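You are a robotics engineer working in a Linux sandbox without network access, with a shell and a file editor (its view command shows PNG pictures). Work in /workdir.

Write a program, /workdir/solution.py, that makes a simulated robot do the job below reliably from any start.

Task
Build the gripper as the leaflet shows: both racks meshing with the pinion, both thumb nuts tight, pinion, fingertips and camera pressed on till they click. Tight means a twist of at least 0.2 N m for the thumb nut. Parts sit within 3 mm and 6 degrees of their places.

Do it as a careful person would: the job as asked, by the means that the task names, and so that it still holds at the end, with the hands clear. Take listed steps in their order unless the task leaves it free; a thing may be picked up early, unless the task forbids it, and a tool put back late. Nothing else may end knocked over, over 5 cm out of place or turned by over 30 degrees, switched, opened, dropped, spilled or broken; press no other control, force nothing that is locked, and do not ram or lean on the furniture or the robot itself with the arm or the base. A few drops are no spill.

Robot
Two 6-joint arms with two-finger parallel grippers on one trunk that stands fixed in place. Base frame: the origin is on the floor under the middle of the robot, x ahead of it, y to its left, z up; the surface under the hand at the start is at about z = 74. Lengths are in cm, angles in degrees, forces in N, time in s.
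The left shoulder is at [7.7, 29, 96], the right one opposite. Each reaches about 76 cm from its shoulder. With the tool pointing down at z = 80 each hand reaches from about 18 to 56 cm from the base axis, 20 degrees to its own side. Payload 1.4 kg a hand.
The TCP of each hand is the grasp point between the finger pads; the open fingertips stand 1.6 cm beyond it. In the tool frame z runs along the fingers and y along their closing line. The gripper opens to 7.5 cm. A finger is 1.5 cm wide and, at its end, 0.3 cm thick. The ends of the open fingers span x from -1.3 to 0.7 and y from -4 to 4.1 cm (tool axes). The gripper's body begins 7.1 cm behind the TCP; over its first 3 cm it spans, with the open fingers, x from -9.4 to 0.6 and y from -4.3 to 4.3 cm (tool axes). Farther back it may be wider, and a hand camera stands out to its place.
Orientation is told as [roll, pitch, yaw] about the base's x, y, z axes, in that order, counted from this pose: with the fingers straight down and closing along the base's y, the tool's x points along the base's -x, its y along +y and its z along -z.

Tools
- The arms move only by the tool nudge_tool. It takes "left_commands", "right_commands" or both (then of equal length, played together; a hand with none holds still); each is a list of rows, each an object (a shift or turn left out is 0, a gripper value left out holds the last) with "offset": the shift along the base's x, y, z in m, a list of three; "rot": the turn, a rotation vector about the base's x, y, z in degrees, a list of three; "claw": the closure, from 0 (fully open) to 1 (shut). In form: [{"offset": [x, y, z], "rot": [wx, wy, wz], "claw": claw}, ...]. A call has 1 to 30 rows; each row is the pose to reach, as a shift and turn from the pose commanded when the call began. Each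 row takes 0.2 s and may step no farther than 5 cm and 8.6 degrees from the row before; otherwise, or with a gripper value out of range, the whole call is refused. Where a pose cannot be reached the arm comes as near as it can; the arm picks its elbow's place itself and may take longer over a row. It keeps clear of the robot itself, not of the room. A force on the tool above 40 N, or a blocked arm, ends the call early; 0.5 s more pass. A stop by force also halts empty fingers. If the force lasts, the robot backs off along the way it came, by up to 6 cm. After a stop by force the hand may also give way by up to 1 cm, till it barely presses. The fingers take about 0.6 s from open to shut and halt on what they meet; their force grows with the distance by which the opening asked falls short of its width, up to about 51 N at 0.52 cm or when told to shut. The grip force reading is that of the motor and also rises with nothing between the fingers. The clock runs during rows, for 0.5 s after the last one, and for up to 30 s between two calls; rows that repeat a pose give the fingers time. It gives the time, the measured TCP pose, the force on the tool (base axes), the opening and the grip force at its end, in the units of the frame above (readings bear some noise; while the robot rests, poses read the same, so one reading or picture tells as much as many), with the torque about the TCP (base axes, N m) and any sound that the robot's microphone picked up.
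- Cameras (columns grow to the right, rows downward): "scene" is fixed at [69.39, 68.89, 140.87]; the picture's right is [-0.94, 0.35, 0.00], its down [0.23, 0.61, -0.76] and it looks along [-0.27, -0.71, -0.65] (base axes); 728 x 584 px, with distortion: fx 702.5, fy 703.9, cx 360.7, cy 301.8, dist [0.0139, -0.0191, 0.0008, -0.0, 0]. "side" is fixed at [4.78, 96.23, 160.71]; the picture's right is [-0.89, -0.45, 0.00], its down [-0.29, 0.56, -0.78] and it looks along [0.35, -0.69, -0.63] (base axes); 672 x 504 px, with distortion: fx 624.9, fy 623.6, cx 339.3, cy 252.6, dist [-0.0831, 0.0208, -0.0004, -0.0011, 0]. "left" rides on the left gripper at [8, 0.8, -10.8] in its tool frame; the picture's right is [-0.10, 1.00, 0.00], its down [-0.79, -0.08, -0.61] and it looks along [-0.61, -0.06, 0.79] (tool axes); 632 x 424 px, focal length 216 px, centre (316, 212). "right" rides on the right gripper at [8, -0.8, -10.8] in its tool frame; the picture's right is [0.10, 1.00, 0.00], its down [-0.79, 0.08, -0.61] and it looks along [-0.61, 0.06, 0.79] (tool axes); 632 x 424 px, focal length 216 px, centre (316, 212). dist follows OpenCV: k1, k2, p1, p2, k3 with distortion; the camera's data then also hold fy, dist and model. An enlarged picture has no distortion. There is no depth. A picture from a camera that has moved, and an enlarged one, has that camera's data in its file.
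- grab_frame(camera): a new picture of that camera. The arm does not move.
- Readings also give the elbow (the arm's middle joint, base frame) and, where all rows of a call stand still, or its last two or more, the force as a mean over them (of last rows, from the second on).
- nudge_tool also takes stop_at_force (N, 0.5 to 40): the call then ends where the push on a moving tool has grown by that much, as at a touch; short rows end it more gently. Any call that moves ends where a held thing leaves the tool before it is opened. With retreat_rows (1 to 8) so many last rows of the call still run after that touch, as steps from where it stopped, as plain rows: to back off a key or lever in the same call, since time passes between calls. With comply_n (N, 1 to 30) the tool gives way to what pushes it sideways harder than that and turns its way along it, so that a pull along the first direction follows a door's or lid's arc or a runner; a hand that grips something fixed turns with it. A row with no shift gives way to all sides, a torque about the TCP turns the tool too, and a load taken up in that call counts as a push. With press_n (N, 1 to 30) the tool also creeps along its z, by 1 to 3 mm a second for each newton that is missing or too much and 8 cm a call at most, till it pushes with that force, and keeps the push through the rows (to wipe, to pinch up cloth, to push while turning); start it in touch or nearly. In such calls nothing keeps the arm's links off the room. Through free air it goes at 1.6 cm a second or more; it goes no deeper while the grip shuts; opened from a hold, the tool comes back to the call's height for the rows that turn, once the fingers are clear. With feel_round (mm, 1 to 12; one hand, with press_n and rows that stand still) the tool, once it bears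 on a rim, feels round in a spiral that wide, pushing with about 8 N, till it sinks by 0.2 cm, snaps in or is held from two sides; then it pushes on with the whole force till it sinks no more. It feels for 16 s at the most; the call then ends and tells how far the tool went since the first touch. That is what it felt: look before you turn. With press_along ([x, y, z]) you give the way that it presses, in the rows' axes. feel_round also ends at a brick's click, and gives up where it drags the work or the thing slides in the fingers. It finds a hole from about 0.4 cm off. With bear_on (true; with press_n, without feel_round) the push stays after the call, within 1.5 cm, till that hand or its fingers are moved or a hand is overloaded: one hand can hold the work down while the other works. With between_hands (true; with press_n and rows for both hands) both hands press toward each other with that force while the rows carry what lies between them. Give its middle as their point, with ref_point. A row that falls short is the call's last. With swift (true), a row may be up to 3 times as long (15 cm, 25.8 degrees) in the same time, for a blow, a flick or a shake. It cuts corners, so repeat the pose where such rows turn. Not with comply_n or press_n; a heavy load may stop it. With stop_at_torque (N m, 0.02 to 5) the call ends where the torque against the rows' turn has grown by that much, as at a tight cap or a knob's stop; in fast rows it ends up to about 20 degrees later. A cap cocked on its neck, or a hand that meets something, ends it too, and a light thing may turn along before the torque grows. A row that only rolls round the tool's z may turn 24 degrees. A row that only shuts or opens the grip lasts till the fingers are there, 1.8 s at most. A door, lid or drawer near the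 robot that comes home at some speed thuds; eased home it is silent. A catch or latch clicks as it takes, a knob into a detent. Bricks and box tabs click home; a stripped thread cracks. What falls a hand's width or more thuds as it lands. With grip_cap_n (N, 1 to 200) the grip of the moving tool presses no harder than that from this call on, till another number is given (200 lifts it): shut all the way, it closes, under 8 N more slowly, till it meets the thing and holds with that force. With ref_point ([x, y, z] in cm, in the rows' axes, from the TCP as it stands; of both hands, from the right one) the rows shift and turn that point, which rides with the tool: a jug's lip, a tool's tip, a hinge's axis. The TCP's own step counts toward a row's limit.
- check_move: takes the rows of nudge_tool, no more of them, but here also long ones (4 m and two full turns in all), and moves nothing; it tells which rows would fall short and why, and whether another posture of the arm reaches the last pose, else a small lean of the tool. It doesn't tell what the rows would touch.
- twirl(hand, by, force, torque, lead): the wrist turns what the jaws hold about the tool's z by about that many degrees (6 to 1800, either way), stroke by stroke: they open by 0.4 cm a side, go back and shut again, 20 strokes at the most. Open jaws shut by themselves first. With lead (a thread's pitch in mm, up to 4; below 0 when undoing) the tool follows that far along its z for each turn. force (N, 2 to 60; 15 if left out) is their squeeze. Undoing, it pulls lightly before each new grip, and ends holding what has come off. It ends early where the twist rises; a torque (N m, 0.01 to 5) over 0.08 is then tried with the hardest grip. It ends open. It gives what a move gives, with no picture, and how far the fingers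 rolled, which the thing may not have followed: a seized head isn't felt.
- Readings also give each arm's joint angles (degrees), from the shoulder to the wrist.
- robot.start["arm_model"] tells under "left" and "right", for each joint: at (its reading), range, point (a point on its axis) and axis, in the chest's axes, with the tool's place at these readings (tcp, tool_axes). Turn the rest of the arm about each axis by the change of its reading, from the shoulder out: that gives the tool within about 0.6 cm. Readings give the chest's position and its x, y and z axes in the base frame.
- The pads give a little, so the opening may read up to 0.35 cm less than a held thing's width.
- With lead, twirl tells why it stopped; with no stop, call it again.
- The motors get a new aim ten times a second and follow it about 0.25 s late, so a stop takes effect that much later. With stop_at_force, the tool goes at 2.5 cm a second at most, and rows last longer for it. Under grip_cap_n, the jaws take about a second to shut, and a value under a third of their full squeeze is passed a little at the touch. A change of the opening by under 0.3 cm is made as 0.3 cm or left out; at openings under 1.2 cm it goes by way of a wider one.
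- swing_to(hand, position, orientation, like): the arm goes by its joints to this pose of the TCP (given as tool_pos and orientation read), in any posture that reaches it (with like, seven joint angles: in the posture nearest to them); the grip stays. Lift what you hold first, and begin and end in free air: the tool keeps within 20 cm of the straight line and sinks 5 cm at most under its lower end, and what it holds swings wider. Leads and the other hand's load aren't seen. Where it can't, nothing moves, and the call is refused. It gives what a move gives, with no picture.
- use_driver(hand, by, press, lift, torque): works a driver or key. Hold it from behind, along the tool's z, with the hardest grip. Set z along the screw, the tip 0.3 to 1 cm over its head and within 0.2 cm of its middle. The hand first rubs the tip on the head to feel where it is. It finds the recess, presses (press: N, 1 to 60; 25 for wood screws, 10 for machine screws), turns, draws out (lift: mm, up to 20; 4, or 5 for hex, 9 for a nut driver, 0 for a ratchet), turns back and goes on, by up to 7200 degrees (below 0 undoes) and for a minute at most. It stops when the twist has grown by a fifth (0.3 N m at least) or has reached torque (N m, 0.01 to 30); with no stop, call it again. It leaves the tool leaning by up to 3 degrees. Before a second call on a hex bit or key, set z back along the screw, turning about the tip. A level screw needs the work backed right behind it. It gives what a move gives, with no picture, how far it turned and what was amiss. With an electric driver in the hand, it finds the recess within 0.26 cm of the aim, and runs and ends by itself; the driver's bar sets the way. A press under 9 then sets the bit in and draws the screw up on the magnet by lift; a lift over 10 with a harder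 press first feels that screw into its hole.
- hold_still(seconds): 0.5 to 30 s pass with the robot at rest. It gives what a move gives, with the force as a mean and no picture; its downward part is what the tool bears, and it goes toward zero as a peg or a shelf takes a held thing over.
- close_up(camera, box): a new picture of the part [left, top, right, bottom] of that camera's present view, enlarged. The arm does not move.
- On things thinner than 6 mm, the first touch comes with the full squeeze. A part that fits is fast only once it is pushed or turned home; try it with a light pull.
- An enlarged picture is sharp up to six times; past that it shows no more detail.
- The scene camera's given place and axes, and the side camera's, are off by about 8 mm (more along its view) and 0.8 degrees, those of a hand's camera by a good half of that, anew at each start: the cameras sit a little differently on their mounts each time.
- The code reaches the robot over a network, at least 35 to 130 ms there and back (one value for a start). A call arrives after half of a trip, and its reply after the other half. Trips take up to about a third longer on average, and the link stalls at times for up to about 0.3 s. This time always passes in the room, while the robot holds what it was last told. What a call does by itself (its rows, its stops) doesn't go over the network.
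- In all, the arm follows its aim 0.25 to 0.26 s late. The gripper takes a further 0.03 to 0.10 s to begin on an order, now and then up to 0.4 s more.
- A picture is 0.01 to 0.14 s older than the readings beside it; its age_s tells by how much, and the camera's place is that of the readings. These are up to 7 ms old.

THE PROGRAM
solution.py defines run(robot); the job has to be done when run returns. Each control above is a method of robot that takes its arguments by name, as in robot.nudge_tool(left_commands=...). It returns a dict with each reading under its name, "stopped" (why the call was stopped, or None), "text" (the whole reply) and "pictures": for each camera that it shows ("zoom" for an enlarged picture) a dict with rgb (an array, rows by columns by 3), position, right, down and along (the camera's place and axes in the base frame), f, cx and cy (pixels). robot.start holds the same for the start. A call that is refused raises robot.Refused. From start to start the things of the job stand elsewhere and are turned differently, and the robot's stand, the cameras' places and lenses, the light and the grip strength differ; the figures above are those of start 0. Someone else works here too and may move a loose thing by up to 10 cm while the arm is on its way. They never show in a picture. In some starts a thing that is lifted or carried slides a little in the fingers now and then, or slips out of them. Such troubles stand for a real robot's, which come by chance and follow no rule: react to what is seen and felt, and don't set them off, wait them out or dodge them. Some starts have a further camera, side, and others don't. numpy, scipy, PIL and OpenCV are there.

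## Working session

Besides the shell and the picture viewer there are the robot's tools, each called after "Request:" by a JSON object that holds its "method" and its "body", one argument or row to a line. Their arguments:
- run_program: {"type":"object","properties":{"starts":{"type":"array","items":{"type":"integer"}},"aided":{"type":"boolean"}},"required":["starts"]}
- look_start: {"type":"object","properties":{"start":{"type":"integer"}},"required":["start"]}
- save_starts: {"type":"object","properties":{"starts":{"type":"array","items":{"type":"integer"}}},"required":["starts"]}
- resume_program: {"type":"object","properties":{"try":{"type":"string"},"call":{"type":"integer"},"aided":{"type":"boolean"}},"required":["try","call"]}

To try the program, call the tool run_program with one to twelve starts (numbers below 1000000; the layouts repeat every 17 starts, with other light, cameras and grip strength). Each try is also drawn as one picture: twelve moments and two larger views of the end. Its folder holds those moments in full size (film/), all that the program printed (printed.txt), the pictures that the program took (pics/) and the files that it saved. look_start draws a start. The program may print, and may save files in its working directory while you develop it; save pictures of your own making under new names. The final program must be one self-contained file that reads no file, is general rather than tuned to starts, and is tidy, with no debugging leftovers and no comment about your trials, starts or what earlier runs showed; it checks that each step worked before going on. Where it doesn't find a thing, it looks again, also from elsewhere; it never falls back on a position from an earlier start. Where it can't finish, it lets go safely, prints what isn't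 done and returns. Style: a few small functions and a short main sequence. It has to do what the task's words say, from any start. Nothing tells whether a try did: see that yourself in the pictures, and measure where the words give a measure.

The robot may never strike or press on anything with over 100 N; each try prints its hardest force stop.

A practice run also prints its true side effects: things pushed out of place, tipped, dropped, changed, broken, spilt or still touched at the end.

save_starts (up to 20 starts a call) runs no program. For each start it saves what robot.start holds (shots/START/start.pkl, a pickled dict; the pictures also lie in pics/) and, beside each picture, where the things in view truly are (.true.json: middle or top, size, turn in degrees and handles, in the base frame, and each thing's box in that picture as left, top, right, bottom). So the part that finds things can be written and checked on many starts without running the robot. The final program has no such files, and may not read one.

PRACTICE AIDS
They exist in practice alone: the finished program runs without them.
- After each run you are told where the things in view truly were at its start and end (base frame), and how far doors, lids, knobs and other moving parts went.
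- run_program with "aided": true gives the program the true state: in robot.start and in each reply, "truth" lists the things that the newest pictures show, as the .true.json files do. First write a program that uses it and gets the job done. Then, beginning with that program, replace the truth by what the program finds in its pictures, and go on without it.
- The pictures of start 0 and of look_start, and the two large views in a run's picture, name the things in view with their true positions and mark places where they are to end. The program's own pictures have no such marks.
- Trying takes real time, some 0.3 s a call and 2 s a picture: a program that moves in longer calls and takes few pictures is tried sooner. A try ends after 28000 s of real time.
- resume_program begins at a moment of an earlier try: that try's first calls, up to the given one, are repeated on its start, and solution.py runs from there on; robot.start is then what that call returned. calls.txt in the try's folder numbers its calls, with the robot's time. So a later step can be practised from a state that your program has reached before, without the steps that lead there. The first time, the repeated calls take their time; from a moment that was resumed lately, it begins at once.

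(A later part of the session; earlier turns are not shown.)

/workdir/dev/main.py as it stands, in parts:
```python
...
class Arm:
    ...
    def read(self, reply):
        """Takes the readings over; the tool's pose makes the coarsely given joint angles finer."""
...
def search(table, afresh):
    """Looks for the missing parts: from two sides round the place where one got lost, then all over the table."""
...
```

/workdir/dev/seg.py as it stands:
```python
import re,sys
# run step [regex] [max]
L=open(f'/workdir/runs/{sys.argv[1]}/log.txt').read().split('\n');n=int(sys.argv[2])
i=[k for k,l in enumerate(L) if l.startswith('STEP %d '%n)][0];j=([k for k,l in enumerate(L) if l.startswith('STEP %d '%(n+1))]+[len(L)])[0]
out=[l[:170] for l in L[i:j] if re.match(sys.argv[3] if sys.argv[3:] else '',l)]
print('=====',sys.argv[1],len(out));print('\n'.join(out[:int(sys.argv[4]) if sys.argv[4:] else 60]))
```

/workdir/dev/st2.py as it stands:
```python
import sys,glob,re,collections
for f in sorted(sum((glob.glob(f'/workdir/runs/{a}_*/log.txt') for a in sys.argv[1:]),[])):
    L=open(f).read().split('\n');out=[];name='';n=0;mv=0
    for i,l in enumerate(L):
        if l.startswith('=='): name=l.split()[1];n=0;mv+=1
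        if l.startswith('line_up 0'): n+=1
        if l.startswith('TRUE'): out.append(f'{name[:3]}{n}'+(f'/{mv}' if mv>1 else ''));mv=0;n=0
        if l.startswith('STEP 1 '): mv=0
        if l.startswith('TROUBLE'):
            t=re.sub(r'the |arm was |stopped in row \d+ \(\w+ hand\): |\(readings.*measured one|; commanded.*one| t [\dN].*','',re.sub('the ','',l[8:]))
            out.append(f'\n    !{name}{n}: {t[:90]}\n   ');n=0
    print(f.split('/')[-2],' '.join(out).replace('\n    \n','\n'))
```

```bash
cd /workdir && python3 dev/st2.py 039 2>&1 | cut -c1-260 | head -90
```

```text
039_start34 ser1/2 pin1 bea1/2 rac3/2 
    !rack1: rack sits askew in hand call 530
    !rack7: rack does not go home call 811
    rac1/5 spa1/2 spa1/2 cov1 nut1 
    !nut0: nut is not where it was call 1366
    nut1/2 fin1 fin1 tip1/2 tip1/2 cam1/2
039_start35 ser2 pin1 bea1 rac1 rac2 spa1 spa1/2 cov1 
    !nut0: left stopped: out of reach call 739
    nut1/2 
    !nut0: right stopped: out of reach call 818
    !nut0: right stopped: out of reach call 822
    !nut0: right stopped: out of reach call 826
    !nut0: right stopped: out of reach call 830
    !nut0: right stopped: out of reach call 834
    !nut0: right stopped: out of reach call 838
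    !nut0: right stopped: out of reach call 842
   
039_start36 
    !servo0: left stopped: out of reach call 111
    !servo0: servo is not where it was call 117
    !servo0: left stopped: out of reach call 133
    !servo0: left stopped: out of reach call 141
    !servo0: left stopped: out of reach call 172
    !servo0: left stopped: out of reach call 178
    !servo0: left stopped: out of reach call 184
   
039_start37 ser1 
    !pinion0: pinion is not in hand call 204
    pin1/2 bea1 rac4 rac2 spa1 spa1 cov1 nut1 
    !nut0: left stopped: out of reach call 974
    !nut0: left stopped: out of reach call 995
    !nut0: body is not where it was call 1186
    nut1/2 fin1 fin1/2 tip1/2 tip1/2 
    !camera0: camera is not where it was call 1765
    !camera0: body is not where it was call 1798
    !camera0: body is not where it was call 1850
    cam1/6
039_start38 ser1 pin1 bea1 rac1 rac1/2 spa1 spa1 cov1 nut1 
    !nut0: body is not where it was call 886
    nut1/3 
    !nut0: body is not where it was call 1120
    !nut0: body is not where it was call 1147
    !nut0: body is not where it was call 1169
    !nut0: body is not where it was call 1199
    !nut0: body is not where it was call 1228
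    !nut0: body is not where it was call 1262
    !nut0: body is not where it was call 1282
   
039_start39 ser1 pin1 bea1 rac2 
    !rack7: rack does not go home call 855
    rac6/2 spa1 spa1 cov1 nut1 
    !nut0: body is not where it was call 1501
    !nut0: body is not where it was call 1521
    !nut0: body is not where it was call 1540
    !nut0: body is not where it was call 1560
    !nut0: body is not where it was call 1580
    !nut0: body is not where it was call 1605
    !nut0: body is not where it was call 1627
   
039_start40 ser1 pin1 bea1 rac1 rac6/2 spa1 spa1 cov1 nut1 
    !nut0: body is not where it was call 1124
    !nut0: body is not where it was call 1154
    !nut0: body is not where it was call 1173
    !nut0: body is not where it was call 1198
    !nut0: body is not where it was call 1217
    !nut0: body is not where it was call 1237
    !nut0: body is not where it was call 1256
   
039_start41 ser1 pin1 bea1 rac1 rac1 
    !spacer0: spacer is not where it was call 400
    spa1/2 spa1 
    !cover0: body is not where it was call 515
    !cover0: body is not where it was call 549
    !cover0: body is not where it was call 577
    cov1/4 nut1 
    !nut0: body is not where it was call 938
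    !nut0: body is not where it was call 960
    !nut0: body is not where it was call 978
    !nut0: body is not where it was call 995
    !nut0: body is not where it was call 1015
    !nut0: body is not where it was call 1037
    !nut0: body is not where it was call 1054
   
039_start42 ser1/2 
    !pinion7: pinion does not go home call 546
    pin1/2 bea1 rac1 rac1 spa1 spa1 cov1 nut1 
    !nut0: body is not where it was call 1298
    !nut0: body is not where it was call 1317
    !nut0: body is not where it was call 1340
    !nut0: body is not where it was call 1359
```

```bash
cd /workdir && cat > dev/t_nutz.py <<'E'
import re,sys
import numpy as np
for run in sys.argv[1:]:
    txt=open(f'/workdir/runs/{run}/replies.txt').read()
    calls=re.split(r'^#(?=\d+ )',txt,flags=re.M)[1:]
    import glob
    st=sorted(int(f.split('_')[-1][:-4]) for f in glob.glob(f'/workdir/runs/{run}/*screw_*.pkl'))
    print(run,st)
    row=[]
    for c in calls:
        n=int(c.split()[0])
        if not st or n<st[0] or n>st[0]+330: continue
        for side in('left','right'):
            g=re.search(side+r'_finger_gap: ([\d.]+)',c)
            if not g: continue
            gap=float(g[1])
            if 2.2<gap<2.5:
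                z=float(re.search(side+r'_tool_pos: \[[^,]+, [^,]+, ([\d.]+)',c)[1]);tz=float(re.search(side+r'_torque: \[[^,]+, [^,]+, ([-\d.]+)',c)[1])
                row.append((z,tz));break
        else:
            if row:
                print(n,'%.2f'%row[0][0],' '.join('%+.0f/%.2f'%((z-row[0][0])*100,t) for z,t in row[1:]));row=[]
E
python3 dev/t_nutz.py 039_start37 039_start38 039_start34 | cut -c1-170
```

```text
039_start37 [901, 1255]
917 82.14 -17/-0.03 -8/0.10 -1/0.11 +6/0.08 +3/0.14 +1/0.10 -10/0.07 +4/-0.08
930 82.11 -17/-0.03 -8/0.11 +2/0.13 +4/0.10 +5/0.09 -2/0.12 -10/0.08 +6/-0.12
943 82.30 -18/0.04 -10/0.12 -3/0.10 +1/0.09 +1/0.07 -3/0.10 -12/0.08 +1/-0.09
958 81.94 -18/-0.06 -10/0.11 +0/0.16 +4/0.17 +5/0.25 +18/-0.08
976 82.03 -14/0.02 -5/0.13 +5/0.10 +11/0.11 +9/0.09 +6/0.09 -1/0.07 +15/-0.08 +17/-0.01
997 82.20 -15/0.05 -9/0.12 -1/0.12 +5/0.10 +4/0.10 -1/0.12 -8/0.10 +5/-0.06 +7/0.00
1022 82.13 -16/0.02 -10/0.08 -1/0.10 +5/0.11 +10/0.13 +5/0.07 +0/0.09 +12/-0.11
1037 82.09 -17/-0.01 -11/0.10 -1/0.12 +4/0.13 +8/0.09 +2/0.08 -5/0.07 +10/-0.10
1053 81.91 -15/-0.03 -8/0.10 -2/0.11 +5/0.12 +10/0.09 +3/0.23 +18/-0.08
1070 81.93 -18/-0.04 -9/0.08 -1/0.09 +7/0.11 +9/0.12 +7/0.15 -2/0.16 +12/-0.10
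1083 82.06 -15/0.05 -8/0.12 -2/0.11 +6/0.12 +9/0.10 +2/0.07 -3/0.09 +10/-0.11
1097 81.89 -18/0.02 -11/0.17 -3/0.20 +6/0.30 +17/-0.14
1111 81.86 -12/-0.04 -7/0.20 +1/0.20 +8/0.28 +21/-0.14
1127 81.91 -15/-0.01 -10/0.11 +1/0.17 +6/0.20 +9/0.22 +3/0.32 +17/-0.07
1141 81.88 -14/0.04 -7/0.16 -1/0.22 +6/0.28 +18/-0.13
1156 81.94 -12/0.01 -14/0.18 -5/0.23 +0/0.27 +3/0.30 +13/-0.17
1168 81.89 -15/-0.02 -8/0.47 +4/-0.08
1180 75.81 +345/-0.03
1184 85.73 +19/-0.06 +19/-0.01
1191 85.91 +0/0.00 +448/-0.01 -757/0.06
1193 76.28 
1219 76.34 +295/-0.02
1222 85.75 -5/0.00
1225 85.70 
1229 84.13 
039_start38 [605, 945]
623 82.33 -26/-0.07 -26/0.11 -23/0.07 -22/0.11 -21/0.05 -24/0.11 -28/0.07 -5/-0.11
640 81.97 -22/0.01 -20/0.11 -17/0.08 -15/0.09 -16/0.05 -19/0.08 -23/0.10 -1/-0.09
657 81.92 -25/-0.01 -24/0.06 -20/0.09 -18/0.06 -21/0.10 -25/0.06 -29/0.09 -8/-0.11
674 81.88 -26/-0.02 -26/0.10 -20/0.09 -21/0.09 -21/0.05 -25/0.07 -29/0.11 -8/-0.12
691 81.87 -25/-0.04 -22/0.13 -19/0.07 -15/0.11 -15/0.05 -18/0.07 -19/0.10 +3/-0.09
708 81.85 -25/0.03 -21/0.10 -18/0.08 -16/0.06 -16/0.08 -19/0.11 -21/0.08 +0/-0.10
725 81.96 -27/-0.06 -25/0.13 -23/0.10 -21/0.10 -21/0.07 -25/0.07 -31/0.10 -9/-0.10
742 81.88 -28/-0.06 -26/0.08 -24/0.09 -21/0.06 -20/0.09 -25/0.03 -30/0.08 -9/-0.09
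759 81.87 -21/-0.05 -21/0.11 -19/0.07 -17/0.09 -17/0.07 -21/0.06 -28/0.09 -7/-0.12
776 81.96 -22/0.02 -22/0.09 -19/0.10 -19/0.14 -18/0.09 -22/0.11 -25/0.11 -6/-0.12
793 81.91 -23/0.01 -23/0.04 -22/0.08 -20/0.08 -21/0.09 -25/0.07 -29/0.07 -8/-0.12
810 81.87 -25/0.02 -23/0.11 -21/0.10 -19/0.06 -21/0.06 -25/0.10 -30/0.11 -8/-0.13
822 81.86 -23/0.01 -22/0.47 +1/-0.04
837 81.84 -23/0.00 -33/0.15 -30/0.19 -28/0.18 -27/0.28 -7/-0.15
849 81.96 -26/-0.09 -31/0.45 -11/-0.04
863 76.50 +268/0.01
865 78.38 
867 76.29 
881 75.99 +325/0.01
884 85.56 -1/0.01
890 85.55 +486/-0.02 -731/-0.06
892 75.88 
914 75.87 +354/0.00
917 85.90 +0/0.02
921 85.90 +0/0.01
925 83.87 
934 83.83 +4/0.01 +2/0.01 +7/0.00 +4/0.02 +4/0.00
039_start34 [1151, 1416]
1175 82.32 -24/-0.06 -34/0.08 -35/0.10 -36/0.05 -33/0.04 -28/0.11 -19/0.09 -1/-0.06
1189 82.29 -24/-0.03 -32/0.08 -36/0.11 -33/0.07 -34/0.11 -26/0.08 -22/0.07 -1/-0.07
1206 82.15 -28/0.00 -34/0.05 -36/0.10 -34/0.07 -31/0.09 -25/0.13 -14/0.12 +8/-0.09
1220 82.28 -25/0.00 -33/0.10 -37/0.06 -38/0.09 -34/0.18 -29/0.11 -22/0.11 -5/-0.11
1233 82.22 -25/-0.02 -33/0.07 -36/0.10 -35/0.13 -31/0.10 -28/0.12 -20/0.12 +5/-0.12
1249 82.21 -25/-0.03 -35/0.08 -37/0.09 -36/0.06 -34/0.11 -28/0.07 -22/0.07 +0/-0.09
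1262 82.20 -27/-0.06 -36/0.09 -39/0.08 -38/0.09 -35/0.11 -28/0.09 -22/0.07 +0/-0.06
1275 82.29 -26/-0.04 -33/0.08 -37/0.04 -35/0.07 -33/0.10 -28/0.12 -21/0.12 +0/-0.11
1288 82.27 -24/-0.01 -35/0.08 -37/0.10 -36/0.06 -33/0.08 -29/0.11 -23/0.14 -6/-0.11
1301 82.27 -24/-0.04 -30/0.08 -35/0.06 -32/0.12 -31/0.12 -27/0.11 -21/0.12 -2/-0.12
1314 82.32 -25/-0.07 -33/0.09 -34/0.08 -36/0.10 -34/0.11 -30/0.11 -24/0.12 -2/-0.11
1329 82.36 -26/-0.07 -32/0.12 -37/0.10 -35/0.11 -33/0.14 -30/0.11 -24/0.13 -1/-0.07
1337 82.27 -26/-0.08 -33/0.37 -10/0.00
1346 82.21 -23/-0.07 -50/0.41 -31/-0.07
1362 82.11 -24/-0.03 -52/0.16 -56/0.14 -54/0.13 -50/0.24 -45/0.30 -26/-0.10
1389 76.87 +283/0.04
1393 86.35 +3/0.06 +2/0.02
1397 86.37 +0/0.07
1401 84.48 
1405 84.51 
1409 83.26 
1440 82.23 -18/0.02 -22/0.10 -24/0.10 -24/0.09 -18/0.11 -13/0.11 -2/0.11 +11/-0.09
1456 82.23 -15/-0.05 -27/0.08 -25/0.09 -25/0.11 -25/0.13 -18/0.09 -10/0.10 +4/-0.12
1469 82.17 -17/0.00 -23/0.11 -26/0.14 -27/0.09 -24/0.09 -16/0.13 -9/0.08 +6/-0.06
```

```bash
cd /workdir && cp -r src src_039 && cat dev/edit.py dev/t_plan.py dev/t_probe.py | head -120; python3 dev/st2.py 039 2>&1 | cut -c1-260 | tail -32
```

```text
def sub(fn,a,b,n=1):
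    s=open('/workdir/src/'+fn).read();assert s.count(a)>=1,(fn,a);assert n==0 or s.count(a)==n,(fn,a,s.count(a))
    open('/workdir/src/'+fn,'w').write(s.replace(a,b))
def between(fn,a,b,new):
    s=open('/workdir/src/'+fn).read();i=s.index(a);j=s.index(b,i) if b else len(s)
    open('/workdir/src/'+fn,'w').write(s[:i]+new+s[j:])
from hook import *
from main import *
for s in map(int,sys.argv[1:]):
    arms=[Arm(Fake(s),h) for h in('left','right')];tb=true_table(true_things(s),arms);t0=time.time()
    if os.path.exists(f'/workdir/data/s{s}.pkl'):
        S=pickle.load(open(f'/workdir/data/s{s}.pkl','rb'));P=[]
        for w in S['wide']:
            p=Picture(w['pic']);p.camera=inv(S['D'])@p.camera;p.blockers=[(jaws_shape(7.5),inv(S['D'])@w['tool'],.04)];P.append(p)
        tb.chart(P)
    body=Thing('body',tb.body);tb.body=None;tb.loose.append(body);o=['%.1f %s'%(awkwardness(arms,body.T[None])[0],show(body.T))]
    for k,T in zip(range(6),work_places(tb,body)):
        if np.all(T==body.T): o.append('stay');break
        try: plan(tb,body,T);o.append('-> %d %.1f %s n%d'%(k,awkwardness(arms,T[None])[0],show(T),plan.info[1]));body.T=T;break
        except Trouble: pass
    else: o.append('STUCK')
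    tb.loose.remove(body);tb.body=body.T;print(s,*o,'%.0fs'%(time.time()-t0));o=[]
    for name,_,_ in STEPS:
        th=min((t for t in tb.loose if t.name==name),key=lambda t:np.linalg.norm(t.middle-tb.body[:3,3]))
        try:
            arm,T,g,w,goal,last=plan(tb,th,tb.seat());o.append('%s %d:%.0f'%(name[:3],plan.info[1],plan.info[0]-4*plan.info[1]))
        except Trouble: o.append('%s FAIL(%.0f,%.0f)'%(name,*th.middle[:2]))
        tb.loose.remove(th);tb.built.append((name,inv(tb.body)@tb.seat()))
    print('   ',', '.join(o),'%.0fs'%(time.time()-t0))
from hook import *
from main import *
import re,collections
def data():
    OK,BAD=[],[];why=collections.Counter()
    for s in range(4):
        side,gap,out=pickle.load(open(f'/workdir/runs/040_start{s}/probe.pkl','rb'));arm=Arm(Fake(s),side)
        for Q,t in out:
            m=re.search(r'\(row (\d+): ([^;]*); short by ([\d.]+) cm and ([\d.]+)',t)
            k=int(m[1])-1 if m else 30
            if m: why[m[2]]+=1
            if k>1: OK.append((arm,gap,Q[k-1]))
            if m and 'body' in m[2] and k>0:
                a,b=arm.chain(Q[k-1])[0],arm.chain(Q[k])[0];e=error(a,b);L=np.linalg.norm(e[:3])
                f=np.clip(1-float(m[3])/max(L,1e-3),0,1)
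                BAD.append((arm,gap,Q[k],Q[k-1]+f*(Q[k]-Q[k-1]),L))
    return OK,BAD,why
if __name__=='__main__':
    OK,BAD,why=data();print(why)
    G=collections.defaultdict(list);odd=[]
    for arm,gap,q,qb,L in BAD:
        P=hand_points(gap)[0];T=arm.chain(q)[0];W=apply(T,P);d=off_board(W);i=d.argmin();p=P[i]
        part='cam' if p[0]>2 and p[2]<-7 else 'wrist' if p[2]<-10.5 else 'railback' if p[2]<-5 and p[0]<-5 else 'railfront' if p[2]<-5 else 'finger'
        base=np.hypot(W[:,0]-arm.pivots[0][0],W[:,1]-arm.pivots[0][1]);mast=np.hypot(W[:,0]+7,W[:,1]).min()
        if d[i]<4.5: G[part].append(d[i])
        if d[i]>2.2: odd.append((round(d[i],1),part,arm.side[0],np.degrees(q).round().astype(int).tolist(),'base %.1f'%base.min(),P[base.argmin()].round().tolist(),'z%.0f'%W[base.argmin(),2],'mast %.1f'%mast))
    for k,v in G.items(): print(k,len(v),np.percentile(v,[0,10,50,75,90,97,100]).round(1))
    print(len(odd),len(BAD),arm.pivots[:2]);pickle.dump(odd,open('/tmp/odd.pkl','wb'))
    for o in sorted(odd,key=lambda o:o[0])[::max(1,len(odd)//60)]: print(*o)
    !nut0: body is not where it was call 837
    !nut0: nut is not between fingers call 850
    !nut0: nut is not between fingers call 865
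    !nut0: nut is not between fingers call 882
    !nut0: nut is not between fingers call 899
    !nut0: nut is not between fingers call 917
   
039_start44 ser1/2 pin1 bea1 rac1/2 rac1 
    !spacer0: left stopped: out of reach call 429
    !spacer0: left stopped: out of reach call 436
    !spacer0: left stopped: out of reach call 443
    !spacer0: left stopped: out of reach call 450
    spa1/6 
    !spacer0: spacer is not where it was call 520
    spa1/2 
    !cover0: right stopped: out of reach call 589
    !cover0: right stopped: out of reach call 593
    !cover0: right stopped: out of reach call 597
    !cover0: right stopped: out of reach call 601
    !cover0: right stopped: out of reach call 605
    !cover0: right stopped: out of reach call 609
    !cover0: right stopped: out of reach call 613
   
039_start45 ser1/2 pin1 bea1/2 rac1 rac1/2 spa1/2 spa1/2 cov1 nut1 
    !nut0: body is not where it was call 1004
    !nut0: body is not where it was call 1025
    !nut0: body is not where it was call 1049
    !nut0: body is not where it was call 1069
    !nut0: body is not where it was call 1089
    !nut0: body is not where it was call 1112
    !nut0: body is not where it was call 1145
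   
```

```bash
cd /workdir && ls runs/039_start39 runs/039_start40 runs/039_start42 runs/039_start34| grep pkl | tr '\n' ' '; python3 dev/seg.py runs/039_start39 5 'sink|line_up|press|==|held 1' 60 | cut -c1-150
```

```text
10begin_1363.pkl 10hover_1392.pkl 10screw_1151.pkl 11begin_1631.pkl 11hover_1642.pkl 11screw_1416.pkl 12begin_1676.pkl 12hover_1690.pkl 13begin_1733.pkl 13hover_1765.pkl 14begin_1805.pkl 14hover_1837.pkl 15begin_1873.pkl 15hover_1901.pkl 1begin_134.pkl 1hover_163.pkl 2begin_194.pkl 2hover_211.pkl 3begin_254.pkl 3hover_286.pkl 4begin_319.pkl 4hover_352.pkl 5begin_463.pkl 5hover_491.pkl 5hover_580.pkl 5hover_845.pkl 6begin_891.pkl 6hover_927.pkl 7begin_964.pkl 7hover_997.pkl 8begin_1035.pkl 8hover_1052.pkl 9begin_1094.pkl 9hover_1110.pkl 10screw_1283.pkl 1begin_123.pkl 1hover_137.pkl 2begin_178.pkl 2hover_195.pkl 3begin_235.pkl 3hover_247.pkl 4begin_278.pkl 4hover_292.pkl 5begin_372.pkl 5hover_385.pkl 5hover_889.pkl 6begin_1101.pkl 6hover_1113.pkl 7begin_1141.pkl 7hover_1153.pkl 8begin_1185.pkl 8hover_1198.pkl 9begin_1225.pkl 9hover_1241.pkl 10screw_907.pkl 1begin_118.pkl 1hover_129.pkl 2begin_159.pkl 2hover_173.pkl 3begin_205.pkl 3hover_218.pkl 4begin_247.pkl 4hover_260.pkl 5begin_313.pkl 5hover_341.pkl 6begin_686.pkl 6hover_698.pkl 7begin_742.pkl 7hover_759.pkl 8begin_788.pkl 8hover_802.pkl 9begin_858.pkl 9hover_869.pkl 10screw_1070.pkl 1begin_109.pkl 1hover_136.pkl 2begin_219.pkl 2hover_231.pkl 2hover_586.pkl 3begin_659.pkl 3hover_678.pkl 4begin_722.pkl 4hover_734.pkl 5begin_785.pkl 5hover_800.pkl 6begin_869.pkl 6hover_881.pkl 7begin_936.pkl 7hover_951.pkl 8begin_981.pkl 8hover_994.pkl 9begin_1029.pkl 9hover_1042.pkl Traceback (most recent call last):
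  File "/workdir/dev/seg.py", line 3, in <module>
    L=open(f'/workdir/runs/{sys.argv[1]}/log.txt').read().split('\n');n=int(sys.argv[2])
      ~~~~^^^^^^^^^^^^^^^^^^^^^^^^^^^^^^^^^^^^^^^^
FileNotFoundError: [Errno 2] No such file or directory: '/workdir/runs/runs/039_start39/log.txt'
```

```bash
cd /workdir && python3 dev/seg.py 039_start39 5 'sink|press|==' 40 | cut -c1-150; echo; python3 dev/seg.py 039_start40 5 'sink|press|==' 40 | cut -c1-150; echo;  python3 dev/seg.py 039_start42 2 'sink|press|==' 40 | cut -c1-150; grep -n -A12 "TROUBLE the body" runs/039_start43/log.txt | tail -40 | cut -c1-200
```

```text
===== 039_start39 29
== rack left 1 w 0.81 at [47. 33. 76.] lean -1 0
sink [-1.7 2.1 4.8 0.9 0.7 -0.3]
sink [-1.6 2.3 4.9 0.6 0.3 -0.3]
sink [-1.4 1.9 4.9 0.8 0.7 -0.0]
sink [-1.2 1.9 4.8 0.5 0.4 0.0]
sink [-0.8 2.3 5.0 0.4 0.3 -0.1]
sink [-0.8 2.3 4.8 0.4 0.2 0.0]
sink [-2.1 1.7 5.0 -0.1 0.4 0.0]
sink [-1.1 2.0 4.8 0.3 0.3 -0.1]
sink [-1.3 2.2 4.9 0.4 0.4 -0.1]
sink [-1.2 2.2 4.9 0.4 0.4 -0.0]
sink [-1.8 1.6 4.9 0.0 0.4 -0.1]
sink [-1.4 1.8 4.8 0.1 0.2 0.0]
sink [-1.5 2.7 5.0 0.3 0.1 0.0]
sink [-1.4 2.7 5.0 0.5 0.1 -0.0]
== rack left 1 w 1.14 at [32. 17. 77.] lean -8 -10
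sink [-2.2 2.3 4.7 0.7 1.0 -0.1]
sink [-2.1 2.3 4.7 0.5 0.7 0.2]
sink [-1.8 2.0 4.7 0.6 0.8 -0.1]
sink [-1.8 2.0 4.7 0.4 0.6 -0.0]
sink [-1.6 1.5 4.7 0.5 0.3 0.1]
sink [-1.2 1.8 4.6 0.5 0.4 -0.0]
sink [-1.5 1.6 4.7 0.6 0.8 0.0]
sink [-1.5 1.6 4.7 0.4 0.5 0.0]
sink [-1.7 1.6 4.7 0.4 0.4 -0.0]
sink [-1.7 1.7 4.7 0.4 0.4 -0.0]
sink [-0.5 0.7 3.9 -0.2 -0.1 0.3]
press 5 [-1.8, 1.4, 5.7] 
sink [-0.1 0.0 -0.3 -0.1 -0.0 0.2]

===== 039_start40 14
== rack left 2 w 0.81 at [68. 35. 76.] lean 40 40
== rack left 1 w 0.81 at [44. 13. 76.] lean 0 0
sink [-2.1 1.6 4.7 0.7 1.0 0.0]
sink [-2.0 1.6 4.7 0.5 0.9 0.0]
sink [-1.7 1.6 4.7 0.6 0.7 0.1]
sink [-1.6 1.5 4.7 0.7 0.7 -0.1]
sink [-1.5 1.6 4.7 0.6 0.7 -0.0]
sink [-1.3 1.6 4.7 0.6 0.5 -0.0]
sink [-2.3 1.3 4.7 0.6 0.7 0.0]
sink [-2.4 1.2 4.8 0.6 0.7 0.1]
sink [-1.6 1.7 4.8 0.7 0.5 -0.1]
sink [-1.5 1.6 4.7 0.7 0.4 0.1]
sink [-1.5 1.5 4.8 0.7 0.2 -0.2]
sink [-0.8 -0.1 -0.2 -0.1 0.3 0.3]

===== 039_start42 21
== pinion left 1 w 2.7 at [45. 20. 75.] lean -1 -1
sink [-0.7 1.0 2.0 0.4 1.0 0.1]
press 19 [-1.8, 0.9, 19.6] 
sink [-1.2 1.0 2.7 0.6 1.3 0.1]
sink [-0.9 0.4 2.8 0.4 1.0 -0.5]
press 19 [0.2, 0.1, 19.8] 
sink [-1.1 0.4 3.0 0.6 1.0 -0.6]
sink [-0.5 0.6 2.8 0.6 0.6 -0.1]
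press 19 [-1.9, 1.5, 19.5] 
sink [-0.6 0.7 2.9 0.7 0.7 -0.1]
press 25 [-0.3, -0.2, 25.5] 
sink [-0.9 0.6 3.4 0.9 0.8 -0.2]
sink [-1.2 0.6 2.9 0.9 0.8 0.0]
sink [-0.5 0.8 3.0 1.0 0.5 -0.0]
press 19 [-0.8, 0.7, 19.9] 
sink [-1.7 0.9 4.6 1.2 0.9 -0.0]
sink [-2.1 -0.3 4.8 1.2 1.0 0.1]
sink [-1.1 0.6 4.4 1.3 0.6 0.0]
== pinion left 1 w 2.7 at [35. 14. 75.] lean -1 1
sink [0.1 0.3 2.2 0.3 1.0 0.2]
press 19 [-0.3, -0.2, 20.4] snap
439:TROUBLE the body is not where it was call 816 t 1145.5
440-body 0.64 [0.7 -0.7 -0.6 0.2 -0.1 0.1]
441-body 0.64 [-0.8 1.0 0.0 0.1 0.0 0.1]
442-stroke [0.49] gap 2.32 [-2.7, -1.5, 16.1] (5.26 0.07 foot 6.2 top 7.5 yaw 104 tilt 0) body [32.2, -5.3, 77.8] -25.0
443-body 0.32 [-3.7 2.2 -0.5 -0.4 -0.7 -0.4]
444-body again 0.73 [0.4 20.2 1.1 -1.0 -0.9 158.0]
445:TROUBLE the body is not where it was call 837 t 1187.6
446-body 0.49 [-3.3 -1.8 -1.3 -0.2 0.2 -0.5]
447-body 0.48 [-0.2 0.1 -0.2 -0.1 0.1 -0.0]
448-TROUBLE the nut is not between the fingers call 850 t 1222.5
449-body 0.56 [1.6 4.1 1.5 1.0 0.4 0.8]
450-body 0.57 [0.2 -0.7 0.6 -0.1 -0.1 -0.0]
451-TROUBLE the nut is not between the fingers call 865 t 1255.8
452-body 0.5 [-2.2 -2.6 -1.9 -0.9 -0.3 -0.5]
453-body 0.5 [-0.7 -0.8 -0.1 -0.0 0.0 -0.2]
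454-TROUBLE the nut is not between the fingers call 882 t 1291.9
455-body 0.57 [2.1 4.1 1.4 1.0 0.3 0.8]
456-body 0.59 [-0.1 -0.5 0.3 -0.3 0.0 -0.0]
457-TROUBLE the nut is not between the fingers call 899 t 1327.8
```

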